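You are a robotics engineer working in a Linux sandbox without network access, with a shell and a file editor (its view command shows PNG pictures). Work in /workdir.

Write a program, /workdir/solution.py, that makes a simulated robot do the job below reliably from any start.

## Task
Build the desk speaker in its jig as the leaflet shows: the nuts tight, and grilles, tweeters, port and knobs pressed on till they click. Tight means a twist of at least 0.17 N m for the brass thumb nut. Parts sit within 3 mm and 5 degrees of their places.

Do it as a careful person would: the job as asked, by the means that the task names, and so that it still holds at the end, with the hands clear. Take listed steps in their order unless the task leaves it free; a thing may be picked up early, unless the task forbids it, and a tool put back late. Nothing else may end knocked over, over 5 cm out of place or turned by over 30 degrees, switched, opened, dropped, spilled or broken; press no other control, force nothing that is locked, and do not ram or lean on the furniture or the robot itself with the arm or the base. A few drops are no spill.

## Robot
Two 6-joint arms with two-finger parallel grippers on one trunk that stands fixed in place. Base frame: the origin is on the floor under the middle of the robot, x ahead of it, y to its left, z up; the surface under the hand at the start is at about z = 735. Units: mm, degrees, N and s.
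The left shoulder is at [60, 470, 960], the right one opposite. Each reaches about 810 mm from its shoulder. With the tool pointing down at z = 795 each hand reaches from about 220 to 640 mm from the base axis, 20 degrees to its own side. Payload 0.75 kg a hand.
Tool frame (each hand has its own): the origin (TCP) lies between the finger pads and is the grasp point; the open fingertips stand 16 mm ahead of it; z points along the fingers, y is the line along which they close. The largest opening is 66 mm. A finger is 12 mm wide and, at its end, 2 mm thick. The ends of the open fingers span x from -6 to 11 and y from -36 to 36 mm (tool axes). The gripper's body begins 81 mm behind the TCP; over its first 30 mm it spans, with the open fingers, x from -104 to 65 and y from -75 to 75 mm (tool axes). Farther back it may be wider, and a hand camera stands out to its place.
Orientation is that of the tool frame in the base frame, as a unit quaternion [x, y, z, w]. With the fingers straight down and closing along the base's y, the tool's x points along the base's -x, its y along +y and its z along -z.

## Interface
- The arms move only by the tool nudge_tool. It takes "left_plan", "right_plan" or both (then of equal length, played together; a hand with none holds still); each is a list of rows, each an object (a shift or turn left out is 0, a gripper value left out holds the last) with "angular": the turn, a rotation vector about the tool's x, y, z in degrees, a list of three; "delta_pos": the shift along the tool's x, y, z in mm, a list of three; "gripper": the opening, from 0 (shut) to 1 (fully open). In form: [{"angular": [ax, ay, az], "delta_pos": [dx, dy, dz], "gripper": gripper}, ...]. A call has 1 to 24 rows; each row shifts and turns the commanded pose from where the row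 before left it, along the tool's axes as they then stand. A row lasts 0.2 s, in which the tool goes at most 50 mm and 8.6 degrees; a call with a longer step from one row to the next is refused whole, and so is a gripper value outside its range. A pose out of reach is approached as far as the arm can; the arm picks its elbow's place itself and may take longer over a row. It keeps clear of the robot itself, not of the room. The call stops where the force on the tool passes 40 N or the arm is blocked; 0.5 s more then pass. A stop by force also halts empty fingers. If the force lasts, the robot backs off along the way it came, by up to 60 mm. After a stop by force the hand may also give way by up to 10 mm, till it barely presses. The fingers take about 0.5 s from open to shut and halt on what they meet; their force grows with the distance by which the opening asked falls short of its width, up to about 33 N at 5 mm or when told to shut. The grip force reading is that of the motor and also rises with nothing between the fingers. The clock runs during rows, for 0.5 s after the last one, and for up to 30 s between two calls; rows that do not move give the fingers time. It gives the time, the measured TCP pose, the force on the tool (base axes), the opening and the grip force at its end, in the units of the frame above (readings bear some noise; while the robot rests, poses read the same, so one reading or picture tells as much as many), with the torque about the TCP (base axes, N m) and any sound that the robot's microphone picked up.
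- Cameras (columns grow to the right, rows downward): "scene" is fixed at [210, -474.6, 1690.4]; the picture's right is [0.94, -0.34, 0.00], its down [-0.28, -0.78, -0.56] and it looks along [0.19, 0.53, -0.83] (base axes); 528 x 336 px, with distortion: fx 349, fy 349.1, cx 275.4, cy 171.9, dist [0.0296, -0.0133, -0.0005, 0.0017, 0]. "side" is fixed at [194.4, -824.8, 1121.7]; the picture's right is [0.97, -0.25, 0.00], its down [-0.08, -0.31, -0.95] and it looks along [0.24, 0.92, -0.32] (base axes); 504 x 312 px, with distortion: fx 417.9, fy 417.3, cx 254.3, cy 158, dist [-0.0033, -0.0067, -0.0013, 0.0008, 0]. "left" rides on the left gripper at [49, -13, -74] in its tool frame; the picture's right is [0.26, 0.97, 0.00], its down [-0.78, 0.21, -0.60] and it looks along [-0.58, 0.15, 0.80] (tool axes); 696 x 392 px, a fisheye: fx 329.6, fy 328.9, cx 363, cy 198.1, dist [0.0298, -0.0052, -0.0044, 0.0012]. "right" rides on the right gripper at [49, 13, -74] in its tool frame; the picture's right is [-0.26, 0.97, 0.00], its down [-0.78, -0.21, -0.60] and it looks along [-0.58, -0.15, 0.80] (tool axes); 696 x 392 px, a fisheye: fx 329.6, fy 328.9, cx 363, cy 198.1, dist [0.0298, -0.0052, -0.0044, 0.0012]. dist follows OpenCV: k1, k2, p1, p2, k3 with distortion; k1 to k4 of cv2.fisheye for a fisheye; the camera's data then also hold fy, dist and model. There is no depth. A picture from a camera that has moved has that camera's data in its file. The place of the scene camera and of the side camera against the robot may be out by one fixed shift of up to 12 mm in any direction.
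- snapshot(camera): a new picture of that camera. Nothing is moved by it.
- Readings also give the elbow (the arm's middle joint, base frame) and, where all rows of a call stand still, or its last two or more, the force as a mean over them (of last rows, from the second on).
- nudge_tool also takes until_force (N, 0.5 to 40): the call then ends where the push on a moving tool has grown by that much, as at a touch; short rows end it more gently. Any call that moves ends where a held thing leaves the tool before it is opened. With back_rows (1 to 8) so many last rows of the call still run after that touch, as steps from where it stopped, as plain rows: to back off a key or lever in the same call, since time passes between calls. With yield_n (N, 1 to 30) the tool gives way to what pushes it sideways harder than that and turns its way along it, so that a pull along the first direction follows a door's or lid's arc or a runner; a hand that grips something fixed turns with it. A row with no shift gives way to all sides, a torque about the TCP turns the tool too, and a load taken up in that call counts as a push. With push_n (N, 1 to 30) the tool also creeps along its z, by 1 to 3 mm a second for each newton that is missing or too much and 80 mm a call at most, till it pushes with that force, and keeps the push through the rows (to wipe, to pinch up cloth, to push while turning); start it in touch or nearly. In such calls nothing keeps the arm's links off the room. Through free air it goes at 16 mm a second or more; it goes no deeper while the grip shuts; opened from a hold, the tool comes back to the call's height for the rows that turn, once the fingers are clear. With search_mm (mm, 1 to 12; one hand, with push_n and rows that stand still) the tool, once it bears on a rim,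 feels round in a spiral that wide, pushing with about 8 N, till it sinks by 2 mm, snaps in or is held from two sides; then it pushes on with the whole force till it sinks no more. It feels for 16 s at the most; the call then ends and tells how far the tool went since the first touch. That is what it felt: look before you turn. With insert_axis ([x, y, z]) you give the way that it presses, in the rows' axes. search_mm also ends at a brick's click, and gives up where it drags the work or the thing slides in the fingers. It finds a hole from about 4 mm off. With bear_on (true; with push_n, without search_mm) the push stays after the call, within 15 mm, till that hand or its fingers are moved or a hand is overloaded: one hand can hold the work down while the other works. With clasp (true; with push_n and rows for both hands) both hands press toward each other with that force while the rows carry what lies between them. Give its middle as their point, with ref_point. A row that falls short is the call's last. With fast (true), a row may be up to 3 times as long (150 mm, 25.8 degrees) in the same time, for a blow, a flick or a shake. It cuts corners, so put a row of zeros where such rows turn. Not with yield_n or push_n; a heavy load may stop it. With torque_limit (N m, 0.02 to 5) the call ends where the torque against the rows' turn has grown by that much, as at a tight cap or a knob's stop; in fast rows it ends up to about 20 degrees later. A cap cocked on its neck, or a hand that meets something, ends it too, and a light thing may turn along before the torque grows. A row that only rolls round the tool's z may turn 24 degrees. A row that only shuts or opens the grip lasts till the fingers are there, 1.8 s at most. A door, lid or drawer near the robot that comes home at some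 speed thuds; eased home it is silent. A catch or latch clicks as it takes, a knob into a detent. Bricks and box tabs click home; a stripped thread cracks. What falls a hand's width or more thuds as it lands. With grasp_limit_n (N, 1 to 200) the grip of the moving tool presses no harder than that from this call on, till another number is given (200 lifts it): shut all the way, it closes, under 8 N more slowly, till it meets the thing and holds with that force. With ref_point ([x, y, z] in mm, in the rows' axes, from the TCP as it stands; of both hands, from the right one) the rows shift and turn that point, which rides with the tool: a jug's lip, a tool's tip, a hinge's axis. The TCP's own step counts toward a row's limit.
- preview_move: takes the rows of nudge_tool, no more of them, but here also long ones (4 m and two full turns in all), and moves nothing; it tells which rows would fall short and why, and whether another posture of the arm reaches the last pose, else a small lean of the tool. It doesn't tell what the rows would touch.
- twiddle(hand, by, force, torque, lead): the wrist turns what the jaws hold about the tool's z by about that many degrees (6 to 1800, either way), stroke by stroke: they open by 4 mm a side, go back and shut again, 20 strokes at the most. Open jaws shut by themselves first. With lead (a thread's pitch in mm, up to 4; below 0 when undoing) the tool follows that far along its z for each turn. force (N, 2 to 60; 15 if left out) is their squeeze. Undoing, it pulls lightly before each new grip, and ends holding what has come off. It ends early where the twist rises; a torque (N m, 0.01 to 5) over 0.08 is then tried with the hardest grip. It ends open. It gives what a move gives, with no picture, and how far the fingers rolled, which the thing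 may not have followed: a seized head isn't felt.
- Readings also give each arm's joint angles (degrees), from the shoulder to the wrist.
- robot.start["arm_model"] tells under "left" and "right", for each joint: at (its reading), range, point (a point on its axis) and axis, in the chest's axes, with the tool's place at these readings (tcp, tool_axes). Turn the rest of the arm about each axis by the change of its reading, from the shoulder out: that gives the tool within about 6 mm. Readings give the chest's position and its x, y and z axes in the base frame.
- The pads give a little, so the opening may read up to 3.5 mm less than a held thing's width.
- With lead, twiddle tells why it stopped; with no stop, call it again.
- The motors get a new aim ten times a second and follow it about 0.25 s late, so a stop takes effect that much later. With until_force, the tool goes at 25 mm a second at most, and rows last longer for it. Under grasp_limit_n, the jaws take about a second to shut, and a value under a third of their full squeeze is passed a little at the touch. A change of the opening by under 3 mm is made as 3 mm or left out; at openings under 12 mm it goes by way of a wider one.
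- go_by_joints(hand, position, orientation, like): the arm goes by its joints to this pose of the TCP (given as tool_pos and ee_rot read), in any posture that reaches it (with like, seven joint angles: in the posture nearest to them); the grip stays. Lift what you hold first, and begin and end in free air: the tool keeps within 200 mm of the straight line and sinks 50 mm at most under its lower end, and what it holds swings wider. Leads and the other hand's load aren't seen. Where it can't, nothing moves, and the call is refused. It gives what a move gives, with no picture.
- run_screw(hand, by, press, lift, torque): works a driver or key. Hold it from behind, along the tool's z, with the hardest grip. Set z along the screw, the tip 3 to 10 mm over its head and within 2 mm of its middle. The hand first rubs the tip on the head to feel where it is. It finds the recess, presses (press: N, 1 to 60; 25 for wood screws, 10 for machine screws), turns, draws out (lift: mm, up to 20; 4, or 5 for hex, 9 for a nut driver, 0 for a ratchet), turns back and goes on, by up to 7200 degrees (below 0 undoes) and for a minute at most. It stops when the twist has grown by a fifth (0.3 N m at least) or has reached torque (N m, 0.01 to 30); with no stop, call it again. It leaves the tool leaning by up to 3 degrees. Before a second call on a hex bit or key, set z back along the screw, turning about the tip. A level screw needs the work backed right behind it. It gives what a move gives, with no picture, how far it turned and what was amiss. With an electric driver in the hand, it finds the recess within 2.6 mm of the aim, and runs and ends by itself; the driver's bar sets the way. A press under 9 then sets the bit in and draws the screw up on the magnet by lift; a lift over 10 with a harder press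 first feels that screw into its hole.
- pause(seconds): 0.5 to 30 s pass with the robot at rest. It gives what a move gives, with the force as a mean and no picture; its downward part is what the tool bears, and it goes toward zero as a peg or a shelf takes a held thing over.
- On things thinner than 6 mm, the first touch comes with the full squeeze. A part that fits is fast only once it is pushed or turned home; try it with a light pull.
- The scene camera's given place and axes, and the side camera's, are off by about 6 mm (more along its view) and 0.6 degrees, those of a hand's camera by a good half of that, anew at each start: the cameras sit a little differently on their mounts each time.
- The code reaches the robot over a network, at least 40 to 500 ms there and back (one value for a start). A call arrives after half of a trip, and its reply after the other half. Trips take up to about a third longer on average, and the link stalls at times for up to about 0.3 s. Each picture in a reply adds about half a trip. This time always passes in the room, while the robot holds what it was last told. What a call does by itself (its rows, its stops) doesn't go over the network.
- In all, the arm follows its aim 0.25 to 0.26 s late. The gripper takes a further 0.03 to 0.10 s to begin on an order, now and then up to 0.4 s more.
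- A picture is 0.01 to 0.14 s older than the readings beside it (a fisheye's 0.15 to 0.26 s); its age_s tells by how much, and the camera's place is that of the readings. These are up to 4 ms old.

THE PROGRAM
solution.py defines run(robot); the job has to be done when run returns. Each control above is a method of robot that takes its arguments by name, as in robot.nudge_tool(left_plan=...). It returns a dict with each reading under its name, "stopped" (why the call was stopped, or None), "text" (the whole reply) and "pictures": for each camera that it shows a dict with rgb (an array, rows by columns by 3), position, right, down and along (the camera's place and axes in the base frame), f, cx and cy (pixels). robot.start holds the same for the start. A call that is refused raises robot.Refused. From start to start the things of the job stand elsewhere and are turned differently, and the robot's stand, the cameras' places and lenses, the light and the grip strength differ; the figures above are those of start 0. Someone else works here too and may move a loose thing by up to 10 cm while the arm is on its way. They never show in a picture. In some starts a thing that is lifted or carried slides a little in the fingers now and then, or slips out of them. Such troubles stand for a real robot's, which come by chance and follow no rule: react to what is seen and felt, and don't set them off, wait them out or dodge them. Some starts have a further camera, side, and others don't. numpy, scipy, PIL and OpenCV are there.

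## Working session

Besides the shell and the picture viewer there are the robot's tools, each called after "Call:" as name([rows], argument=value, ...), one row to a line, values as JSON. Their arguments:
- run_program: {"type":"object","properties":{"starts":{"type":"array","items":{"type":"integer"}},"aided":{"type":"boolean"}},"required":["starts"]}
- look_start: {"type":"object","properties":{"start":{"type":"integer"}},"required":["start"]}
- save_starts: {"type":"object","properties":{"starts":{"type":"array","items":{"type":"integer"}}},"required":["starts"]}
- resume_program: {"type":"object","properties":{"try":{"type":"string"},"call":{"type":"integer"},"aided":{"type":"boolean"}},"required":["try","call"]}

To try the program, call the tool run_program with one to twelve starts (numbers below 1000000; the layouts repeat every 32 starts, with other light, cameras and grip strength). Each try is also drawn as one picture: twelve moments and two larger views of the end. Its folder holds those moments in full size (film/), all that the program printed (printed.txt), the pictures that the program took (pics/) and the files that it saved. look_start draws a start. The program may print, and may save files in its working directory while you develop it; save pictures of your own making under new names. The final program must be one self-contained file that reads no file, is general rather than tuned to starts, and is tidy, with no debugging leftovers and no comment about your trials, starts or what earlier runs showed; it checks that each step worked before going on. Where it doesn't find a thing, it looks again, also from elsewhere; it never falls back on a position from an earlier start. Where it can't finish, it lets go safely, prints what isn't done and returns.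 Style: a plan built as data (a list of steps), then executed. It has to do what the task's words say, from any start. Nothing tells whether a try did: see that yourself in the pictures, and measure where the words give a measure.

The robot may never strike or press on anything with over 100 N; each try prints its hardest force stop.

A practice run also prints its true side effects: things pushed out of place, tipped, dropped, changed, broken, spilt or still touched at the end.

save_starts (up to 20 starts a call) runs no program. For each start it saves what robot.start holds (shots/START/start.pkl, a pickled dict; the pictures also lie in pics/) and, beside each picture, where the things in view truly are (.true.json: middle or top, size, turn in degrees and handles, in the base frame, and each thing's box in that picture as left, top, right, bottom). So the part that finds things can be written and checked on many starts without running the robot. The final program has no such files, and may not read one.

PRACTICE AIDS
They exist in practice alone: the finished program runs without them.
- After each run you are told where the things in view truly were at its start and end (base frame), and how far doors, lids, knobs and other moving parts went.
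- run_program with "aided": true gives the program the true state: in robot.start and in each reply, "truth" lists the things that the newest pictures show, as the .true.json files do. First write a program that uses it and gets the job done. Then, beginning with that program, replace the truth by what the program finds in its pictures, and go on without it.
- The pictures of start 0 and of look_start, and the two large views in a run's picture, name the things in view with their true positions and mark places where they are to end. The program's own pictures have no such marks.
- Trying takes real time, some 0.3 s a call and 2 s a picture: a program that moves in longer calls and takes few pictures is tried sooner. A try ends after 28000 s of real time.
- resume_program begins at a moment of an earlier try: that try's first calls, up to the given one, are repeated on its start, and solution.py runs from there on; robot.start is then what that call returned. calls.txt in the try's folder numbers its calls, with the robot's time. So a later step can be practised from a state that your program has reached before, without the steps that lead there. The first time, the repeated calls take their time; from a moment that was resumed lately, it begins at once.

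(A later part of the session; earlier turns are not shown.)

```bash
cd /workdir; cat src/j_move*; cat src/g_arms*
```

```text
# ---------------------------------------------------------------------------------------------
# Getting about, and looking
# ---------------------------------------------------------------------------------------------

LOOK_BACK = 58.0
# How a part may sit otherwise in the grip, as it was taken and after a slide: twists in tool axes if crisp, else in its own.
CRISP_LEEWAYS = [1.2, 0.5, 1.2, 0.8, 1.0, 0.8], [4.0, 0.8, 5.0, 2.0, 9.0, 2.0]
ROUND_LEEWAYS = [1.2, 0.5, 1.2, 0.1, 0.1, 0.1], [4.0, 0.8, 5.0, 0.1, 0.1, 0.1]
VAGUE_LEEWAYS = [3.0, 0.5, 0.6, 0.4, 1.0, 0.4], [4.0, 0.6, 2.5, 0.4, 9.0, 0.4]
SHIFTS = [(0, 0, 0, 0, 0, 0), (0, 0, 4, 0, 0, 0), (4, 0, 0, 0, 0, 0), (-4, 0, 0, 0, 0, 0)]
PIVOTS = [(0, 0, 0, 0, 7, 0), (0, 0, 0, 0, -7, 0)]
SWING_LEEWAY = [0.6, 0.4, 0.6, 0.4, 8.0, 0.4]
ROUND_PIVOTS, PIVOT_LEEWAY = [(0, 0, 0, 0, angle, 0) for angle in range(-40, 41, 8) if angle], [2, 0.6, 2.5, 0.1, 9, 0.1]
# How a part may sit otherwise in its seat, as twists in the base's axes.
SEAT_LEEWAYS = {DIVIDER: [1, 0.5, 6, 0.4, 3, 0.4], PAD: [3, 3, 0.7, 0.3, 0.3, 3]}


def covariance(T, leeway):
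    """A leeway that is given in a pose's axes, as a covariance in the base's."""
    axes = np.kron(np.eye(2), T[:3, :3])
    return axes @ np.diag(np.square(leeway)) @ axes.T


def station(side, x, y, z, yaw=0.0, pitch=0.0):
    """A pose of the left hand, or its mirror image for the right one."""
    return pose((x, MIRROR[side] * y, z), pointing(MIRROR[side] * yaw, pitch))


def parking(side):
    return station(side, 330, 430, 1000)


def vantage(side, point, height, turn, farthest):
    """A pose from which a hand's camera looks down on a point, clear of the robot's body and of the stands."""
    bearing = np.degrees(np.arctan2(*(point[:2] - SHOULDER[side][:2])[::-1])) + turn
    x, y = point[:2] - 0.15 * height * rot_z(bearing)[:2, 0]
    return pose((np.clip(x, TRUNK_FRONT + 100, farthest), y, point[2] + height), pointing(bearing, -5))


def overlook(part, hold):
    """A pose behind the grasp from which the whole of the part shows between the open fingers, a divider's face too."""
    kind = part.kind
    along = apply(inv(hold.G), kind.shape.rigid_edges[:, :3])[:, 0]
    back = np.clip(max(along.mean() + 10, along.max() - 22), 0, 55)
    aside = -40 * MIRROR[hold.side] * (kind is DIVIDER)
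    return part.T @ hold.G @ pose((back, aside, hold.grip.point[2] - kind.height - LOOK_BACK))


class Scout:
    """Moves the hands over the bench and keeps track of where things are."""

    def __init__(self, robot):
        self.arms = Arms(robot)
        self.calibration = self.arms.calibration
        self.bench = Bench(self.calibration)
        self.hold = None

    def travel(self, side, goal, part=None, opening=None, rest=3):
        """Takes a hand, with the part that it may hold, over everything on the way to a pose."""
        arms, relief = self.arms, self.bench.relief(part)
        other = SIDES[1 - SIDES.index(side)]
        if distance(arms.tool(other), parking(other)) > 40 and distance(goal, parking(side)) > 1:
            self.travel(other, parking(other), rest=0)
        points = hand_points(side, round(max(opening or 0, arms.width(side))))
        droop = np.zeros(len(points))
        if part:
            load = apply(inv(self.hold.G), part.kind.shape.rigid_edges[:, :3])
            points, droop = np.vstack([points, load]), np.r_[droop, 4 + 0.12 * np.linalg.norm(load - PINCH, axis=1)]
        start = arms.tool(side)
        samples = [arms.path(side, start, goal)(s) for s in np.linspace(0, 1, 30)]
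        wanting = [relief.depths(apply(T, points) - droop[:, None] * UP)[-1] + 14 for T in samples]
        level = max([T[2, 3] + more for T, more in zip(samples, wanting) if more > 0], default=0)
        if level > start[2, 3] + 2:
            arms.rise(side, level - start[2, 3], 20)
        arms.anchor(side)
        start, above = arms.tool(side), lifted(goal, max(0, level - goal[2, 3]))
        path, last = arms.path(side, start, above), level < goal[2, 3] + 2
        allowed = [relief.overreach(apply(T, points)) for T in (start, above)]

        def clear_of_stands(s):
            excess = relief.overreach(apply(path(s), points)) - np.interp(s, (0, 1), allowed)
            return shifted(path(s), np.array([-max(excess, 0), 0, 0]))

        if not (arms.follow(side, clear_of_stands, TRAVEL, opening, rest * last)
                and (last or arms.go(side, goal, 20, rest=rest))):
            raise Trouble(f"the {side} arm was stopped on its way")

    def close_in(self, side, goal, opening):
        """Takes an empty hand a short way to a pose: straight where nothing is in between."""
        arms, relief = self.arms, self.bench.relief()
        path, points = arms.path(side, arms.tool(side), goal), hand_points(side, opening)
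        depths = [relief.depths(apply(path(s), points))[1] for s in np.linspace(0, 1, 12)]
        if max(depths) > max(0, depths[-1]):
            arms.go(side, lifted(goal, (arms.tool(side) - goal)[2, 3]), GENTLE, opening=opening)
        arms.go(side, goal, GENTLE, opening=opening, rest=3)

    def look_over(self, part, hold):
        """A picture from behind a grasp."""
        T = overlook(part, hold)
        depth = self.bench.relief().depths(apply(T, hand_points(hold.side, FULL_OPENING)))[2]
        self.travel(hold.side, lifted(T, max(0, depth + 4)), opening=FULL_OPENING)
        return self.arms.look(hold.side)

    def look_along(self, side):
        """A picture along the cabinet from one of its ends, in which the table behind it shows too."""
        x, y = self.bench.cabinet[:2, 3] * (1, MIRROR[side])
        self.travel(side, station(side, x + 30, y + 215, 985, -80), opening=FULL_OPENING)
        return self.arms.look(side)

    def survey(self):
        """Finds the cameras' mounts, the cabinet and the kit's parts."""
        arms, bench, pictures = self.arms, self.bench, {side: [] for side in SIDES}
        for side in SIDES:
            arms.anchor(side)
        for left, right, wanted in ((290, 290, True), (480, 100, True), (290, 290, False), (100, 480, True)):
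            arms.go_both({"left": station("left", 350, left, 1035, 0, -14),
                          "right": station("right", 350, right, 1035, 0, -14)}, rest=3)
            for side in SIDES * wanted:
                pictures[side].append(arms.snapshot(side))
        for side in SIDES:
            self.calibration.mount[side] = find_mount([arms.robot.start["pictures"][side], *pictures[side]], arms.given[side])
        views = [arms.look(side, picture) for side in SIDES for picture in pictures[side]]
        if not bench.find_cabinet(views):
            raise Trouble("the cabinet is not in sight")
        views += [self.look_along(side) for side in SIDES]
        bench.calibrate(views)
        bench.find_parts(views)
        trace("calibration", self.calibration.x)
        trace("lacking", [kind.name for kind in bench.lacking()])

    def glance(self, kind, point, height, turn, reach):
        """Looks down on a point. Gives the quality of the likeliest part of a kind within a reach of it, and that part."""
        side, relief = min(SIDES, key=lambda side: np.linalg.norm(point - SHOULDER[side])), self.bench.relief()
        T = vantage(side, point, height, turn * MIRROR[side], relief.stands - 105)
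        self.arms.rise(side, max(0, TABLE + 130 - self.arms.tool(side)[2, 3]), 20)
        self.travel(side, lifted(T, max(0, relief.top_under(T[:3, 3]) + 35 - T[2, 3])), opening=FULL_OPENING)
        view = self.arms.look(side)
        score, part = self.bench.find_stray(view, kind, point, reach)
        trace("look for", kind.name, point, score, part and (part.kind.tilt, part.T[:3, 3], yaw_of(part.T)))
        trace_fit("stray", view, [(part.kind.shape, part.T)] if part else [])
        return score, part

    def look_for(self, kind, near=None):
        """Looks for a part about a place, then all over the bench, and then again from other sides and less strictly."""
        grid = [self.bench.cabinet[:3, 3] + (x, y, 0) for x in (-170, -40, 90) for y in range(-440, 441, 220)]
        if near is not None:
            grid.sort(key=lambda point: np.linalg.norm(point - near))
            grid[:0] = [np.array([near[0] + x, near[1], TABLE]) for x in (0, 70, -70)]
        for count, point in enumerate(grid * 2):
            again = count // len(grid)
            turn, least = 35 * ((count + again) % 3 - 1), min(0.45, KIT.get(kind, KIT[FULL_RACK])[1]) * (1 - 0.2 * again)
            first, part = self.glance(kind, point, 170, turn, 170)
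            if first > 0.85 * least:
                second, part = self.glance(kind, part.T[:3, 3], 100 + part.kind.radius, turn / 2, 30 + part.kind.radius)
                if second > 0.85 * least and first + 2 * second > 3 * least:
                    self.bench.parts.append(part)
                    return part
        raise Trouble(f"no {kind.name} is to be seen")

    def sight(self, view, part, radius, leeway):
        """Finds a standing part near where it was. Tells whether the picture shows it there."""
        kind, others, T = part.kind, self.bench.things(part) + self.bench.fixtures, part.T
        leeway = [leeway, leeway, 2.5, 0.5, 0.5, 0.01 if kind.round else leeway]
        fit = view.search(kind.shape, T, leeway, apply(T, kind.middle), radius, others)
        score = quality(view, kind, fit, others) if fit.count else 0.0
        trace("sight", kind.name, fit.share, fit.count, score, twist_between(T, fit.T, T[:3, 3]))
        trace_fit("sight", view, [(kind.shape, fit.T)], others)
        if score < 0.38:
            return False
        ray = apply(fit.T, kind.level * UP) - view.eye
        higher = (fit.T - T)[2, 3]
        part.T = shifted(fit.T, ray / ray[2] * (0.6 * kind.crisp * np.clip(higher, -4, 4) - higher))
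        return True

    def see_held(self, view, part):
        """Finds how the part sits in the fingers. Gives the share of its edges that show."""
        hold, kind = self.hold, part.kind
        shape = pad_shape(self.arms.width(hold.side) + 0.75) if kind is PAD else kind.shape
        T, pads = view.tool @ inv(hold.G), apply(view.tool, PINCH)
        axes = np.kron(np.eye(2), view.tool[:3, :3])
        leeways = ROUND_LEEWAYS if kind.round else CRISP_LEEWAYS if kind.crisp else VAGUE_LEEWAYS
        tight, loose = (covariance(view.tool if kind.crisp else T, leeway) for leeway in leeways)

        def best_from(twists, leeway):
            return max((view.fit(shape, twisted(T, axes @ twist, pads), leeway, pads, (), (12, 8, 5, 3, 2), T)
                        for twist in twists), key=lambda fit: fit.share)

        kept = view.fit(shape, T, tight, pads, (), (8, 5, 3, 2))
        best = max(Fit(T, share=0.3), kept, key=lambda fit: fit.share)
        slid = best_from(SHIFTS + PIVOTS * (not kind.round), loose)
        trace("held", kind.name, best.share, best.count, axes.T @ twist_between(T, best.T, pads),
              slid.share, axes.T @ twist_between(T, slid.T, pads))
        best = slid if slid.share > best.share + 0.12 else best
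        if kind.round:
            pivoted = best_from(ROUND_PIVOTS, covariance(view.tool, PIVOT_LEEWAY))
            at_rim = np.radians(angle_between(T, pivoted.T)) * kind.size[0] / 2
            if pivoted.share > max(best.share, slid.share) + 0.06 and at_rim > 1.5:
                best = pivoted
                trace("pivoted", best.share, axes.T @ twist_between(T, best.T, pads))
        trace_fit("held", view, [(shape, best.T)])
        hold.G, part.T = inv(best.T) @ view.tool, best.T
        return best.share if best.count else kept.share

    def see_swing(self, view, part, cabinet):
        """Finds how far a part that is part way into the cabinet has swung about the fingers' pads."""
        shape, others = part.kind.shape, [(self.bench.host, cabinet)]
        T, pads = view.tool @ inv(self.hold.G), apply(view.tool, PINCH)
        leeway = covariance(view.tool, SWING_LEEWAY)
        best = max((view.fit(shape, turned(T, rot(angle * view.tool[:3, 1]), pads), leeway, pads, others, (8, 5, 3, 2), T)
                    for angle in range(-12, 13, 3)), key=lambda fit: fit.share)
        trace("swing", best.share, best.count, twist_between(T, best.T, pads))
        trace_fit("swing", view, [(shape, best.T)], others)
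        self.hold.G, part.T = inv(best.T) @ view.tool, best.T

    def see_host(self, view, *without):
        """Finds the cabinet in a picture. Gives the fit, or None."""
        shape, T, others = self.bench.host, self.bench.cabinet, self.bench.others(*without)
        fit = view.search(shape, T, [3, 3, 2.5, 0.7, 0.7, 1.0], apply(view.tool, TIP), 20, others)
        trace("host", fit.share, fit.count, twist_between(T, fit.T, apply(view.tool, TIP)))
        trace_fit("host", view, [(shape, fit.T)] + [
            pair for pair in others if np.linalg.norm(pair[1][:3, 3] - apply(view.tool, TIP)) < 90], others)
        return fit if fit.share > 0.35 and fit.count > 20 else None

    def see_seated(self, view, part, seat):
        """Finds a part about a pose in the cabinet's axes. Gives that pose and the part's as they show, or None."""
        kind, believed = part.kind, self.bench.cabinet
        host = kind is not BAFFLE and self.see_host(view, part)
        cabinet = host.T if host else believed
        others = [(shape, cabinet @ inv(believed) @ T) for shape, T in self.bench.things(part)]
        T = cabinet @ seat
        middle = apply(T, kind.middle)
        leeway = np.array(SEAT_LEEWAYS.get(kind, [3, 3, 4, 3, 3, 0.01 if kind.round else 3]))
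        fit = view.fit(kind.shape, T, leeway, middle, others, (8, 5, 3, 2))
        if kind is DIVIDER:
            wedged = [view.fit(kind.shape, twisted(T, np.array([0, 0, height, 0, tilt, 0]), middle), leeway,
                               middle + height * UP, others, (12, 8, 5, 3, 2))
                      for height in range(6, 55, 6) for tilt in (0, -5, 5)]
            best = max((fit, *wedged), key=lambda fit: fit.share * fit.count * ((fit.T - T)[2, 3] > -4))
            fit = best if best.share > fit.share + 0.08 or (fit.T - T)[2, 3] < -4 else fit
        elif fit.share < 0.6:
            wider = view.search(kind.shape, T, leeway * (2, 2, 1, 1, 1, 2), middle, 30, others)
            fit = wider if wider.share > fit.share + 0.1 else fit
        score = quality(view, kind, fit, others) if fit.count else 0.0
        trace("seated", kind.name, fit.share, fit.count, score, twist_between(T, fit.T, middle))
        trace_fit("seated", view, [(kind.shape, fit.T)], others)
        if score < 0.2:
            return None
        part.T = believed @ inv(cabinet) @ fit.T
        return T, fit.T


# ---------------------------------------------------------------------------------------------
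# Moving the soft arms
# ---------------------------------------------------------------------------------------------

JOINT_STIFFNESS = np.array([0.75, 4.6, 4.0, 0.18, 0.7, 0.18])  # N m a degree
TRAVEL, GENTLE, CREEP = 32.0, 12.0, 3.5  # millimetres a row
TURN_SPEED = 6.5  # degrees a row
MOST_ROLL, LEAST_BEND, MOST_SPIN = 125.0, 22.0, 165.0  # of the wrist's three joints
MOST_ROWS = 24
NO_FORCE = np.zeros(3)


class Trouble(Exception):
    """Something did not go as planned."""


class Lost(Trouble):
    """A part is not where it was thought to be."""


def joint_lag(side, q, heading):
    """How far each joint's command has to lead it while it moves in its heading."""
    weight = weight_torques(side, q)
    sag = np.array([0, -0.14, 0, 0, 0, 0]) - weight * (0, 0.126, 0.125, 0.3, 0.2, 0)
    return sag + heading * np.array([0.15, 0.18 + 0.083 * weight[1], 0.36, 0.15, 0.17, 0.14])


def lead_for(side, q, force, point):
    """How far each joint's command has to lead it for a point of the hand to press with that force."""
    J = jacobian(side, q, apply(chain(side, q)[2], point))
    return np.degrees(J[:3].T @ force) / 1000 / JOINT_STIFFNESS


def yaw_and_tilt(T):
    R = T[:3, :3] @ FINGERS_DOWN
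    return yaw_of(R), rotvec(rot_z(-yaw_of(R)) @ R)


def within_reach(side, T, longest):
    """The pose, drawn level toward the shoulder till the arm reaches it."""
    w = wrist_of(T) - SHOULDER[side]
    excess = np.hypot(w[0], w[1]) - np.sqrt(max(longest ** 2 - w[2] ** 2, 1))
    return shifted(T, -max(excess, 0) * unit(w * (1, 1, 0)))


def strain(side, path):
    """By how many degrees a path takes the wrist nearer to its limits than it is at the ends."""
    roll, bend, spin = np.array([joints_of(side, path(s))[3:] for s in np.linspace(0, 1, 17)]).T
    excess = np.array([np.abs(roll) - MOST_ROLL, LEAST_BEND - bend, np.abs(np.unwrap(spin, period=360)) - MOST_SPIN])
    return np.maximum(excess.max(1) - np.maximum(excess[:, [0, -1]].max(1), 0), 0).sum() + 360 * (excess[2, -1] > 20)


def straight(side, A, B, longest):
    """The path from A to B. The hand turns the way round that its wrist allows, if need be pointing down meanwhile."""
    (yaw_a, tilt_a), (yaw_b, tilt_b) = yaw_and_tilt(A), yaw_and_tilt(B)

    def path(turn, righting):
        def at(s):
            tilt = (tilt_a + s * (tilt_b - tilt_a)) * (1 - righting * np.sin(np.pi * s))
            R = rot_z(yaw_a + s * turn) @ rot(tilt) @ FINGERS_DOWN
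            return within_reach(side, pose(A[:3, 3] + s * (B[:3, 3] - A[:3, 3]), R), longest)
        return at

    short = wrap(yaw_b - yaw_a)
    paths = [path(turn, righting) for turn in (short, short - np.copysign(360, short)) for righting in (0, 0.5, 1)]
    return paths[0] if strain(side, paths[0]) < 1 else min(paths, key=lambda at: round(strain(side, at)))


def paced(path, speed, turn_speed=TURN_SPEED):
    """Poses along a path, one for each row, in runs that start and end softly."""
    marks = np.linspace(0, 1, 21)
    poses = [path(s) for s in marks]
    steps = [twist_between(A, B, A[:3, 3]) for A, B in zip(poses, poses[1:])]
    effort = np.cumsum([0] + [max(np.linalg.norm(step[:3]) / speed, np.linalg.norm(step[3:]) / turn_speed, 1e-6)
                              for step in steps])
    runs = int(np.ceil(effort[-1] / 18))
    count = int(np.ceil(effort[-1] / runs + 1.6))
    ramp = np.minimum(np.arange(count), np.arange(count)[::-1]) + 1
    share = np.cumsum(np.minimum(ramp / 3, 1))
    return [[path(s) for s in np.interp((run + share / share[-1]) / runs * effort[-1], effort, marks)]
            for run in range(runs)]


class Motion:
    """The rows of one hand's move. Each joint's command leads it by its friction, its sag and the force to be borne."""

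    def __init__(self, arms, side, fast=False):
        self.arms, self.side, self.fast, self.rows = arms, side, fast, []
        self.aim, self.reached, self.heading = arms.aim[side], arms.joints(side), np.zeros(6)

    def to(self, T, force=NO_FORCE, point=TIP):
        """Takes the tool to a true pose, where a point of the hand presses with a force."""
        side, (weight, middle) = self.side, self.arms.load[self.side]
        q = self.arms.calibration.joints(side, T)
        push = lead_for(side, q, force, point)
        moving = np.abs(q - self.reached) > 0.025
        self.heading = np.where(moving, np.sign(q - self.reached), np.where(np.abs(push) > 0.4, np.sign(push), self.heading))
        self.reached = np.where(moving, q, self.reached)
        goal = chain(side, q + joint_lag(side, q, self.heading) + lead_for(side, q, weight * UP, middle) + push)[2]
        step = twist_between(self.aim, goal, self.aim[:3, 3])
        count = int(max(np.linalg.norm(step[:3]) / 49, np.linalg.norm(step[3:]) / 8.5) / (3 if self.fast else 1)) + 1
        for left in range(count, 0, -1):
            step = inv(self.aim) @ goal
            shift, turn = np.round(step[:3, 3] / left, 1), np.round(rotvec(step[:3, :3]) / left, 2)
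            self.rows.append({"delta_pos": shift.tolist(), "angular": turn.tolist()})
            self.aim = self.aim @ pose(shift, rot(turn))
        return self

    def through(self, poses, force=NO_FORCE, point=TIP):
        for T in poses:
            self.to(T, force, point)
        return self

    def grip(self, opening, wait=True):
        """Sets the opening, in a row of its own or along with the first one."""
        if wait:
            self.rows.append({})
        self.rows[-1 if wait else 0]["gripper"] = float(np.clip(opening / FULL_OPENING, 0, 1))
        return self

    def rest(self, count):
        self.rows += [{} for _ in range(count)]
        return self


class Arms:
    """Keeps the arms' readings and commands, and takes the hands to true poses."""

    def __init__(self, robot):
        self.robot, self.reply = robot, robot.start
        self.calibration = Calibration()
        self.given = {side: inv(self.reading(side)) @ picture_pose(robot.start["pictures"][side]) for side in SIDES}
        self.aim = {side: self.reading(side) for side in SIDES}
        self.anchored = dict.fromkeys(SIDES, False)
        self.load = dict.fromkeys(SIDES, (0.0, TIP))
        self.gripped = dict.fromkeys(SIDES)
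        self.snaps = 0

    def reading(self, side):
        return pose(self.reply[side + "_tool_pos"], Rotation.from_quat(self.reply[side + "_ee_rot"]).as_matrix())

    def joints(self, side):
        return blended_joints(side, self.reply[side + "_joint angles"], self.reading(side))

    def tool(self, side):
        return self.calibration.tool(side, self.joints(side))

    def width(self, side):
        return float(self.reply[side + "_width"])

    def twist(self, side):
        """The clockwise torque about the upright that the last joint is bearing."""
        along = self.reading(side)[:3, 2]
        return float(np.dot(self.reply[side + "_torque"], along) / along[2])

    def call(self, control, **arguments):
        try:
            self.reply = getattr(self.robot, control)(**arguments)
        except self.robot.Refused as refusal:
            raise Trouble(f"{control} was refused: {refusal}") from refusal
        self.snaps += "snap" in self.reply["text"] or "click" in self.reply["text"]

    def anchor(self, side, anew=False):
        """Puts the command at a known pose after a stop has moved it. The hand has to be in free air."""
        if self.anchored[side] and self.joints(side)[4] > 0 and not anew:
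            return
        q = joints_of(side, self.reading(side))
        T = chain(side, q + joint_lag(side, q, np.zeros(6)))[2]
        position, orientation = T[:3, 3].round(1), Rotation.from_matrix(T[:3, :3]).as_quat().round(3)
        with suppress(Trouble):
            self.call("go_by_joints", hand=side, position=position.tolist(), orientation=orientation.tolist(),
                      like=np.insert(q * JOINT_SIGNS[side], 2, 0).round(1).tolist())
            self.aim[side], self.anchored[side] = pose(position, Rotation.from_quat(orientation).as_matrix()), True

    def play(self, *motions, **options):
        """Runs the hands' motions together. Tells whether all rows ran."""
        length = max(len(motion.rows) for motion in motions)
        if any(motion.fast for motion in motions):
            options["fast"] = True
        for motion in motions:
            self.aim[motion.side] = motion.rest(length - len(motion.rows)).aim
        for first in range(0, length, MOST_ROWS):
            self.call("nudge_tool", **options, **{
                motion.side + "_plan": motion.rows[first:first + MOST_ROWS] for motion in motions})
            stopped = self.reply["stopped"] or "out of reach" in self.reply["text"]
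            for side in (motion.side for motion in motions):
                if stopped:
                    self.aim[side], self.anchored[side] = self.reading(side), False
                if self.gripped[side] and (self.width(side) < 0.6 * self.gripped[side]
                                           or "left the tool" in self.reply["text"]):
                    self.unload(side)
                    raise Lost("it slipped out of the fingers")
            if stopped:
                return False
        return True

    def unload(self, side):
        self.load[side], self.gripped[side] = (0.0, TIP), None

    def path(self, side, A, B):
        return straight(side, A, B, self.calibration.longest(side))

    def follow(self, side, path, speed, opening=None, rest=0, force=NO_FORCE, point=TIP):
        runs = paced(path, speed)
        for run in runs:
            motion = Motion(self, side).through(run, force, point).rest(rest if run is runs[-1] else 0)
            if not self.play(motion if opening is None else motion.grip(opening, wait=False)):
                return False
        return True

    def go(self, side, T, speed=TRAVEL, **options):
        """Moves a hand straight to a true pose. Tells whether nothing stopped it."""
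        return self.follow(side, self.path(side, self.tool(side), T), speed, **options)

    def go_both(self, goals, rest=0):
        self.play(*[Motion(self, side).through(sum(paced(self.path(side, self.tool(side), goal), TRAVEL), [])).rest(rest)
                    for side, goal in goals.items()])

    def rise(self, side, height, speed=GENTLE, **options):
        return self.go(side, lifted(self.tool(side), height), speed, **options)

    def press(self, side, forces, point, slide=np.zeros(3)):
        """Bears down at a point of the hand, harder by stages till something snaps. Tells whether it did.

        slide: how far the hand is moved along during a stage."""
        snaps, last = self.snaps, 2.0
        for force in forces:
            here, motion = self.tool(side), Motion(self, side)
            for share in np.linspace(0, 1, int((force - last) / 2.5 + np.linalg.norm(slide) / 2) + 2)[1:]:
                motion.to(shifted(here, share * slide), -(last + share * (force - last)) * UP, point)
            ran, last = self.play(motion.rest(2)), force
            trace("press", force, twist_between(here, self.tool(side), apply(here, point)), self.reply[side + "_force"])
            if self.snaps > snaps or not ran:
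                break
        if ran:
            here, motion = self.tool(side), Motion(self, side)
            for force in np.linspace(last, 0, int(last / 5) + 2)[1:]:
                motion.to(here, -force * UP, point)
            self.play(motion.rest(1))
        return self.snaps > snaps

    def snapshot(self, side):
        """A picture of a hand's camera. The hand has to be at rest."""
        try:
            return self.robot.snapshot(camera=side)["pictures"][side]
        except self.robot.Refused as refusal:
            raise Trouble(f"no picture: {refusal}") from refusal

    def look(self, side, picture=None):
        return HandView(self.calibration, side, picture or self.snapshot(side), self.given[side], self.width(side))


class HandView(View):
    """A picture with the joint readings that it was taken at, and with the fingers masked."""

    def __init__(self, calibration, side, picture, given, width):
        self.side, self.q = side, joints_of(side, picture_pose(picture) @ inv(given))
        super().__init__(picture, calibration.camera(side, self.q))
        self.tool = calibration.tool(side, self.q)
        for corners in finger_pieces(width):
            self.hide(apply(self.tool, corners))
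        self.gains = white_balance(self)

    def recalibrate(self, calibration):
        self.T, self.tool = calibration.camera(self.side, self.q), calibration.tool(self.side, self.q)
```

```bash
cd /workdir; cat src/c_view* src/d_models*
```

```text
# ---------------------------------------------------------------------------------------------
# Pictures, and fitting shapes to their edges
# ---------------------------------------------------------------------------------------------

WIDEST_SEARCH = 50  # pixels


class Fit:
    """A fitted pose: how well it is pinned down, and what share of its edges was found."""

    def __init__(self, T, information=None, share=0.0, count=0):
        self.T, self.information, self.share, self.count = T, information, share, count


class View:
    """One picture of a hand's fisheye camera, with the camera's pose T."""

    def __init__(self, picture, T):
        self.T = T
        self.image = cv2.GaussianBlur(picture["rgb"].astype(np.float32), (0, 0), 0.7)
        self.focal = np.array([picture["f"], picture.get("fy", picture["f"])])
        self.centre = np.array([picture["cx"], picture["cy"]])
        self.dist = np.asarray(picture["dist"], float)
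        self.size = np.array(self.image.shape[1::-1])
        self.free = np.zeros(self.image.shape[:2], np.uint8)
        cv2.circle(self.free, tuple(int(c) for c in self.centre), int(1.08 * self.focal[0]), 1, -1)
        self.free[:3] = self.free[-3:] = self.free[:, :3] = self.free[:, -3:] = 0

    @property
    def eye(self):
        return self.T[:3, 3]

    @cached_property
    def slopes(self):
        """How the colours change along the rows and the columns, with a margin round the picture."""
        soft = cv2.GaussianBlur(self.image, (0, 0), 1.5)
        scale = (self.free / (np.linalg.norm(soft, axis=2) + 60))[..., None].astype(np.float32)
        slopes = np.dstack([np.gradient(soft, axis=1) * scale, np.gradient(soft, axis=0) * scale])
        return np.pad(slopes, [(WIDEST_SEARCH, WIDEST_SEARCH)] * 2 + [(0, 0)])

    def _bent(self, angle):
        return angle * np.polyval(np.r_[self.dist[::-1], 1], angle ** 2)

    def project(self, points):
        local = (points - self.eye) @ self.T[:3, :3]
        radius = np.maximum(np.hypot(local[..., 0], local[..., 1]), 1e-9)
        angle = np.arctan2(radius, local[..., 2])
        bent = np.where(angle < 1.4, self._bent(angle), angle + 0.1)
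        return self.centre + self.focal * local[..., :2] * (bent / radius)[..., None]

    def rays(self, pixels):
        flat = (np.asarray(pixels, float) - self.centre) / self.focal
        bent = np.maximum(np.linalg.norm(flat, axis=-1), 1e-9)
        angle = bent
        for _ in range(4):
            angle = angle + bent - self._bent(angle)
        local = np.concatenate([flat * (np.sin(angle) / bent)[..., None], np.cos(angle)[..., None]], -1)
        return local @ self.T[:3, :3].T

    def on_level(self, pixels, z):
        rays = self.rays(pixels)
        return self.eye + rays * ((z - self.eye[2]) / np.minimum(rays[..., 2:], -1e-3))

    def sample(self, pixels, image=None):
        image = self.image if image is None else image
        grid = np.asarray(pixels, np.float32).reshape(len(pixels), -1, 2)
        values = cv2.remap(image, grid, None, cv2.INTER_LINEAR, borderMode=cv2.BORDER_REPLICATE)
        return values.reshape(np.shape(pixels)[:-1] + image.shape[2:])

    def shows(self, pixels):
        u = np.clip(np.rint(pixels), 0, self.size - 1).astype(int)
        return self.free[u[..., 1], u[..., 0]] > 0

    def hide(self, corners, margin=7):
        """Takes a convex piece of the hand out of what the picture is said to show."""
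        along = np.linspace(0, 1, 6)[:, None, None, None]
        pixels = self.project((corners[:, None] * along + corners[None] * (1 - along)).reshape(-1, 3))
        hull = cv2.convexHull(np.rint(pixels).astype(np.int32))
        cv2.fillConvexPoly(self.free, hull, 0)
        cv2.polylines(self.free, [hull], True, 0, margin)

    def normals(self, points, tangents):
        pixels = self.project(points)
        along = unit(self.project(points + 0.1 * tangents) - pixels)
        return pixels, np.c_[-along[:, 1], along[:, 0]]

    def edge_offsets(self, pixels, normals, steps, reach):
        """How far along its normal each edge lies in the picture, and how marked it is."""
        offsets = np.arange(-reach - 1.5, reach + 1.6, 0.5)
        line = pixels[:, None] + offsets[None, :, None] * normals[:, None]
        aside = np.c_[normals[:, 1], -normals[:, 0]][:, None]
        profile = sum(self.sample(line + k * aside) for k in (-1.2, 0, 1.2)) / 3
        change = profile[:, 2:] - profile[:, :-2]
        size = np.linalg.norm(change, axis=2)
        agreement = np.einsum("nkc,nc->nk", change, steps) / (size + 1e-3) + ~steps.any(1)[:, None]
        slope = size * np.clip(0.25 + 1.5 * agreement, 0, 1) * self.shows(line[:, 1:-1])
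        middle = slope[:, 1:-1]
        peak = (middle >= slope[:, :-2]) & (middle > slope[:, 2:])
        marked = middle / (np.linalg.norm(profile[:, 2:-2], axis=2) + 60)
        merit = np.minimum(marked, 0.1) * peak * np.exp(-0.8 * (offsets[2:-2] / reach) ** 2)
        i, k = np.arange(len(pixels)), merit.argmax(1)
        a, b, c = slope[i, k], slope[i, k + 1], slope[i, k + 2]
        fine = np.clip(0.25 * (c - a) / np.maximum(2 * b - a - c, 1e-6), -0.3, 0.3)
        return offsets[2:-2][k] + fine, marked[i, k] * peak[i, k]

    def fit(self, shape, start, leeway, pivot=None, others=(), reaches=(6, 3, 2), prior=None):
        """Moves the shape from its start pose onto the picture's edges.

        leeway: how far the pose may be from the prior, as a twist about the pivot."""
        prior = start if prior is None else prior
        pivot = prior[:3, 3] if pivot is None else pivot
        stiffness = np.diag(1 / np.square(leeway)) if np.ndim(leeway) == 1 else np.linalg.inv(leeway)
        twist = twist_between(prior, start, pivot)
        for reach in reaches:
            T = twisted(prior, twist, pivot)
            rows, steps = shape.seen(self, T, others)
            if len(rows) < 6:
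                return Fit(T)
            points = apply(T, rows[:, :3])
            pixels, normals = self.normals(points, rows[:, 3:6] @ T[:3, :3].T)
            offsets, marked = self.edge_offsets(pixels, normals, steps, reach)
            pull = np.stack([((self.project(points + 0.1 * e) - pixels) * normals).sum(1) * 10
                             for e in np.eye(3)], 1)
            J = np.hstack([pull, np.radians(np.cross(points - pivot - twist[:3], pull))])
            trust = np.clip((marked - 0.012) / 0.04, 0, 1) * min(1.0, 60 / len(rows))
            change = np.zeros(6)
            for scale in np.geomspace(reach, max(0.5, reach / 6), 7):
                weight = trust / (1 + ((offsets - J @ change) / scale) ** 2) ** 2 / max(0.5, reach / 6) ** 2
                information = J.T @ (J * weight[:, None])
                change = np.linalg.solve(information + stiffness, J.T @ (weight * offsets) - stiffness @ twist)
            twist = twist_between(prior, twisted(T, change, pivot + twist[:3]), pivot)
        found = (np.abs(offsets - J @ change) < 1.0) & (marked > 0.02)
        return Fit(twisted(prior, twist, pivot), information, found.mean(), int(found.sum()))

    def best_shifts(self, shape, T, radius, others=(), count=1):
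        """The shifts in the picture that lay most of the shape's edges on matching ones."""
        rows, steps = shape.seen(self, T, others, most=300)
        if len(rows) < 6:
            return []
        pick = np.linspace(0, len(rows) - 1, min(len(rows), 250)).astype(int)
        rows, steps = rows[pick], steps[pick]
        pixels, normals = self.normals(apply(T, rows[:, :3]), rows[:, 3:6] @ T[:3, :3].T)
        slopes = self.slopes[WIDEST_SEARCH - radius:, WIDEST_SEARCH - radius:]
        total = np.zeros((radius + 1, radius + 1), np.float32)
        for (u, v), normal, step in zip(np.rint(pixels).astype(int), normals, steps):
            patch = slopes[v:v + 2 * radius + 1:2, u:u + 2 * radius + 1:2]
            across = patch[..., :3] * np.float32(normal[0]) + patch[..., 3:] * np.float32(normal[1])
            total += np.clip(across @ np.float32(step) if step.any() else np.abs(across).sum(2) / 2, -0.01, 0.03)
        peaks = np.argwhere(total == cv2.dilate(total, np.ones((5, 5))))
        peaks = peaks[np.argsort(-total[tuple(peaks.T)])[:count]]
        return [(total[v, u] / len(rows) / 0.03, pixels.mean(0), 2.0 * np.array([u, v]) - radius)
                for v, u in peaks]

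    def search(self, shape, prior, leeway, pivot, radius, others=(), variants=(), tries=2):
        """Fits a shape that may be far from its prior in the picture."""
        starts = []
        for T in (prior, *variants):
            for score, middle, shift in self.best_shifts(shape, T, radius, others, tries):
                a, b = self.rays([middle, middle + shift])
                starts.append((score, turned(T, rot(np.degrees(np.cross(a, b))), self.eye)))
        starts.sort(key=lambda start: -start[0])
        fits = [self.fit(shape, T, leeway, pivot, others, (12, 8, 5, 3, 2), prior) for _, T in starts[:tries]]
        return max(fits, key=lambda fit: fit.share, default=Fit(prior))


# ---------------------------------------------------------------------------------------------
# The kit. Each part's origin is the middle of its underside, its axes are the cabinet's when fitted
# ---------------------------------------------------------------------------------------------

GREY, PLY, WALNUT, SHADOW = (165, 165, 162), (235, 190, 130), (125, 85, 55), (45, 35, 25)
BLACK, BRASS, SILVER, WHITE = (35, 33, 32), (215, 165, 45), (215, 215, 215), (235, 232, 222)
RED, GREEN, BLUE, FOAM = (200, 25, 28), (20, 125, 55), (15, 100, 200), (215, 200, 105)
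STEEL, DOME = (150, 155, 147), (70, 68, 68)

CABINET_FOOT = TABLE - 0.7
FLOOR, RIM, FACE, STUD_TOP, SHAFT_TOP = 8.8, 69.7, 78.7, 87.0, 89.8
END_WALL = 135.5
SIGNS = (1, -1)
STUDS = [(-50, 120), (50, 120), (-50, -120), (50, -120)]


def cabinet_solids():
    solids = [box((-61, 61), (-131, 131), (0, FLOOR), (200, 160, 110), False)]
    solids += [cylinder(x, y, (RIM, STUD_TOP), 5, SILVER) for x, y in STUDS]
    for s in SIGNS:
        solids += [box((s * 61, s * 70), (-140, 140), (0, RIM), WALNUT),
                   box((-61, 61), (s * 131, s * 140), (0, RIM), WALNUT),
                   box((s * 60.99, s * 61), (-131, 131), (FLOOR, FLOOR + 0.01), WALNUT),
                   box((-61, 61), (s * 130.99, s * 131), (FLOOR, FLOOR + 0.01), WALNUT),
                   cylinder(16, s * 21, (FLOOR, 17.7), 4, (170, 115, 20)),
                   box((-48.2, -3.8), (s * 33.9, s * 36.7), (FLOOR, 16.3), BLACK),
                   box((-48.2, -45.4), (s * 14.4, s * 36.7), (FLOOR, 16.3), BLACK),
                   box((-6.6, -3.8), (s * 14.4, s * 36.7), (FLOOR, 16.3), BLACK)]
        for u in SIGNS:
            solids += [box((u * 39.3, u * 61), (s * 109.3, s * 131), (FLOOR, RIM), PLY)]
            solids += [box((u * 55.1, u * 61), (s * 42 + k * 3.4, s * 42 + k * 8.5), (FLOOR, 66.9), PLY)
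                       for k in SIGNS]
    return solids


def baffle_solids(z=0.0):
    holes = [(-26, 0, 28)] + [(x, y, 6.3) for x, y in STUDS]
    for s in SIGNS:
        holes += [(-18, s * 78, 42), (38, s * 78, 24), (39, s * 16, 9)]
    return [box((-70, 70), (-140, 140), (z, z + 9), (245, 195, 125))] + [
        spot(x, y, z + 9, diameter, SHADOW) for x, y, diameter in holes]


def closed_cabinet_solids():
    return [box((-70, 70), (-140, 140), (0, RIM), WALNUT), *baffle_solids(RIM),
            *[cylinder(x, y, (FACE, STUD_TOP), 5, SILVER) for x, y in STUDS],
            *[cylinder(39, s * 16, (FACE, SHAFT_TOP - 1), 6, STEEL) for s in SIGNS]]


def amplifier_solids():
    solids = [box(span(0, 44.4), span(0, 56.8), (0, 1.6), GREEN), box((-19.1, -5.1), span(0, 21.6), (1.6, 20.5), BLACK)]
    for s in SIGNS:
        solids += [box(span(8, 17.3), span(s * 16, 15.3), (1.6, 24.55), (60, 130, 85), False),
                   box(span(8, 17.3), span(s * 16, 15.3), (24.55, 24.6), WHITE),
                   cylinder(8, s * 16, (24.6, 78.5), 6, STEEL), spot(8, s * 16, 80.5, 4.2, WHITE),
                   spot(-15, s * 21, 1.6, 4.3, (75, 85, 72))]
    return solids


def pad_shape(width):
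    return Cushion(78, width, 28, FOAM)


FULL_SQUEEZE, LIGHT_SQUEEZE = 200, 6
OUTWARD_PITCHES = (0, 8, 16, 20, 24, 28, 32, 40)
PITCHES = OUTWARD_PITCHES + (-10, -20, -30)
TOPPLED_PITCHES = (-38, -30, -20, -10, 0, 12, 24, 34, 44)


class Grip:
    """Where the fingertips go on a part, how the hand may be turned there, and what counts against it."""

    def __init__(self, point, width, yaws=(0,), pitches=PITCHES, cost=0.0):
        self.point, self.width, self.cost = np.array(point, float), width, cost
        self.turns = list(product(yaws, pitches))

    def tool(self, yaw, pitch):
        """The tool's pose in the part's axes, with the fingertips' lowest corner at the grip's height."""
        R = pointing(yaw, pitch)
        return pose(self.point + TIP_HALF_WIDTH * abs(R[2, 0]) * UP - R @ TIP, R)


class Kind:
    """A sort of part.

    outline: the height and size of its plainest rim. period: the least turn that leaves it the same.
    foot: the height that it lies at in the kit. crisp: whether its edges tell how far away it is.
    rim: the opening at which the fingertips bear on its rim, to press it home."""

    def __init__(self, name, shape, outline, colour, period, grips,
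                 foot=TABLE, weight=0.3, squeeze=FULL_SQUEEZE, crisp=True, rim=None):
        self.name, self.shape, self.colour = name, shape, np.array(colour, float)
        self.level, self.size, self.period, self.grips = outline[0], outline[1:], period, grips
        self.foot, self.weight, self.squeeze, self.crisp, self.rim = foot, weight, squeeze, crisp, rim
        self.round = len(self.size) == 1
        self.height = self.shape.high[2]
        self.radius = self.size[0] / 2 if self.round else float(np.hypot(*self.shape.high[:2]))
        self.middle, self.tilt = self.height / 2 * UP, 0


class ToppledKind(Kind):
    """A round part as it lies on its side or on its top. The fingers take it across its widest rim, or by its ends."""

    def __init__(self, kind, tilt):
        shape, width, grips = Toppled(kind.shape, tilt), kind.size[0], []
        pinch = apply(shape.P, (kind.grips[0].point + kind.level * UP) / 2)
        for yaw, pitch in product((0, 180), TOPPLED_PITCHES):
            R = pointing(yaw, pitch)
            point = pinch + R @ (TIP - PINCH) - TIP_HALF_WIDTH * abs(R[2, 0]) * UP
            grips.append(Grip((*point[:2], max(point[2], 1.5)), width, (yaw,), (pitch,)))
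        if 80 < tilt < 100:
            grips.append(Grip((0, 0, width / 2 - 5), 2 * shape.high[0], (90, -90)))
        size, period = ((width,), 15) if tilt == 180 else (2 * shape.high[:2], 360)
        super().__init__(f"toppled {kind.name}", shape, (pinch[2], *size), kind.colour, period, grips)
        self.tilt = tilt


def round_kind(name, solids, level, diameter, colour, grip_height, plain=False, **more):
    return Kind(name, Shape(solids, 1.5, plain), (level, diameter), colour, 15, [Grip((0, 0, grip_height), diameter)], **more)


CABINET = Kind("cabinet", Shape(cabinet_solids()), (RIM, 140, 280), (150, 110, 70), 180, [])
CLOSED_CABINET = Shape(closed_cabinet_solids())
# One finger goes into the port's hole, and the more it slants, the farther forward.
BAFFLE = Kind("baffle", Shape(baffle_solids()), (9, 140, 280), PLY, 360,
              [Grip((-53.8, s * pitch / 6, pitch / 20 - 1), 32.5, (s * 90,), (pitch,), 0.4 * max(0, pitch - 28))
               for s in SIGNS for pitch in (0, 8, 16, 24, 28, 32, 36)], foot=TABLE + 20, weight=2.0)
# By one of its shafts the amplifier can be held from any side on which the other is out of the fingers' way.
SHAFT_GRIPS = [Grip(rot_z(yaw) @ (3, 0, 0) + (8, s * 16, 63), 6, (yaw,), (26, 30, 34, 38, 42, 46), 8.0)
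               for s in SIGNS for yaw in range(-90 * s - 105, -90 * s + 106, 15)]
AMPLIFIER = Kind("amplifier", Shape(amplifier_solids(), 2.0, plain=True), (1.6, 44.4, 56.8), (70, 125, 85), 360,
                 [Grip((8, 0, 12), 47.4, (0, 180)), Grip((4, 0, 17), 47.4, (0, 180), cost=0.8),
                  Grip((8, 0, 62), 38, (0, 180), cost=3.5), *SHAFT_GRIPS])
BATTERY = Kind("battery", Shape([box(span(0, 34.7), span(0, 63.2), (1, 18.3), BLUE),
                                 box(span(0, 16.4), span(0, 50.8), (18.3, 18.6), WHITE)], 2.0),
               (17, 37, 66), (100, 150, 210), 180,
               [Grip((0, y, z), 37, (90,), cost=0.03 * abs(y) + 0.2 * (z - 9))
                for y in (0, 10, -10, 20, -20, 26, -26) for z in (9, 12)], weight=0.9)
# Held off its middle, a divider's near end shows to the camera.
DIVIDER = Kind("divider", Shape([box(span(0, 120), span(0, 5.35), (0, 60), PLY)], 2.0, plain=True),
               (60, 120.8, 6), PLY, 180,
               [Grip((-30, 0, z), 6, pitches=OUTWARD_PITCHES, cost=0.1 * (z - 35)) for z in (35, 43)],
               foot=TABLE + 5, crisp=False)
PAD = Kind("pad", pad_shape(45.5), (28, 78, 46), FOAM, 180,
           [Grip((x, 0, z), 44, pitches=[pitch for pitch in PITCHES if abs(x - 0.85 * pitch) <= 22],
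                 cost=0.02 * abs(x) + 0.4 * (z - 18)) for x in (0, 7, -7, 14, -14) for z in (18, 21)],
           weight=0.0, squeeze=LIGHT_SQUEEZE, crisp=False)
NUT = round_kind("nut", [cylinder(0, 0, (0, 3), 10, BRASS, False), cylinder(0, 0, (3, 12.2), 24.3, BRASS),
                         *[spot(0, 0, z, 6, (130, 100, 30)) for z in (-0.02, 12.2)]], 12.2, 24.5, BRASS, 3.0, plain=True, squeeze=LIGHT_SQUEEZE)
DRIVER = round_kind("driver", [cylinder(0, 0, (0, 11), 32, BLACK), cylinder(0, 0, (11, 16), 33, BLACK, False),
                               cylinder(0, 0, (16, 21.6), 38, BLACK, False), cylinder(0, 0, (21.6, 29.1), 51.6, SILVER),
                               spot(0, 0, 32.1, 42, SILVER)], 29.1, 51.6, SILVER, 22.0, plain=True)
GRILLE = round_kind("grille", [cylinder(0, 0, (0, 14.2), 58, (45, 45, 45)), cylinder(0, 0, (-0.02, 0), 54, (12, 12, 12), False),
                               cylinder(0, 0, (-0.04, -0.02), 46, (110, 110, 110), False)], 14.2, 58, (60, 60, 60), 5.0, rim=50)
TWEETER = round_kind("tweeter", [cylinder(0, 0, (0, 10.5), 23, BLACK), cylinder(0, 0, (10.5, 19), 32.3, SILVER),
                                 spot(0, 0, 19, 21.4, DOME), cylinder(0, 0, (19, 24), 8, DOME, False)],
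                     19, 32.3, (130, 130, 130), 11.5, rim=27)
PORT = round_kind("port", [cylinder(0, 0, (0, 35.4), 27.4, BLACK), cylinder(0, 0, (35.4, 42.1), 39, (50, 48, 46)),
                           spot(0, 0, 42.1, 26.9, (12, 12, 12)), spot(0, 0, -0.02, 23, (12, 12, 12))], 42.1, 39, BLACK, 35.5, rim=31)
KNOB = round_kind("knob", [cylinder(0, 0, (0, 15.5), 20.2, RED), spot(0, 0, -0.02, 6.3, (80, 10, 12))], 15.5, 20.2, RED, 5.0, rim=8)

RACK_SLOTS = (22, -22)
RACK = Shape([box(span(0, 84), (y + s * 3.5, y + s * 13), (-5, 18), WALNUT, False) for s in SIGNS for y in RACK_SLOTS])
FULL_RACK = Kind("divider rack", Shape(RACK.solids + [box(span(0, 120.8), span(y, 6), (0, 60), PLY) for y in RACK_SLOTS]),
                 (60, 120.8, 50), (150, 115, 70), 180, [], foot=DIVIDER.foot)
REST = Shape([box(span(0, 96), span(0, 94), (-20, -0.1), PLY)])
JIG = Shape([box((u * 41, u * 86), (s * 105, s * 161), (0, 17), PLY) for u in SIGNS for s in SIGNS])

# ---------------------------------------------------------------------------------------------
# The hand, in tool axes
# ---------------------------------------------------------------------------------------------

MIRROR = {"left": 1, "right": -1}
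FULL_OPENING = 66.0
TIP = np.array([4.5, 0.0, 15.0])
TIP_HALF_WIDTH = 5.0
PINCH = TIP - 6 * UP
# Sections through a finger: z, its two ends along x, and its two faces outward of the opening.
FINGER = [(14.3, (-0.5, 9.5), (0.0, 1.8)), (-38.0, (-19.0, 20.1), (4.8, 22.9)),
          (-50.0, (-23.5, 28.0), (5.0, 36.0)), (-81.0, (-34.0, 30.0), (6.0, 38.0))]
# The undersides of the left hand's body, its far bracket and its camera: two ends as x and z, and the span along y.
HAND_FACES = [((-32, -81), (34, -81), (-75, 75)), ((-32, -105), (-104, -98), (-25, 25)),
              ((34, -86), (57, -69), (-30, 1)), ((57, -69), (76, -85), (-30, 1))]


def finger_pieces(width):
    """The corners of the convex pieces of both fingers."""
    return [np.array([(x, s * (width / 2 + y), z) for z, xs, ys in pair for x in xs for y in ys])
            for s in SIGNS for pair in zip(FINGER, FINGER[1:])]


class FingerOutline:
    """The dark outline of the open fingers, as a hand's own camera sees it."""

    def __init__(self, width):
        (z0, x0, y0), (z1, x1, y1) = FINGER[:2]
        lines = [((x1[0], y1[0], z1), (x0[0], y0[0], z0), 18), ((x0[0], y0[0], z0), (x0[1], y0[0], z0), 4),
                 ((x0[1], y0[1] * 0.7, z0), (x1[1], y1[1], z1), 22)]
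        rows = []
        for s in SIGNS:
            for start, end, count in lines:
                start, end = ((np.add(p, (0, width / 2, 0))) * (1, s, 1) for p in (start, end))
                along = np.linspace(0, 1, count + 2)[1:-1, None]
                rows.append(np.c_[start + along * (end - start), np.tile(-s * unit(end - start), (count, 1))])
        self.rows = np.vstack(rows)

    def seen(self, view, T, others=(), most=None):
        return self.rows, unit(np.ones((len(self.rows), 3)))


@cache
def hand_points(side, width):
    """Points spread over the fingers and over the underside of the hand's body."""
    points = []
    for (z0, xs0, ys0), (z1, xs1, ys1) in zip(FINGER, FINGER[1:]):
        for s in np.linspace(0, 1, int((z0 - z1) / 3.5)):
            xs, ys = np.add(xs0, s * np.subtract(xs1, xs0)), np.add(ys0, s * np.subtract(ys1, ys0))
            points += [(x, sign * (width / 2 + y), z0 + s * (z1 - z0))
                       for x in np.linspace(*xs, 5) for y in ys for sign in SIGNS]
    for start, end, ys in HAND_FACES:
        points += [(x, MIRROR[side] * y, z) for x, z in np.linspace(start, end, 7)
                   for y in np.linspace(*ys, 5 + (ys[1] - ys[0]) // 12)]
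    return np.array(points)
```

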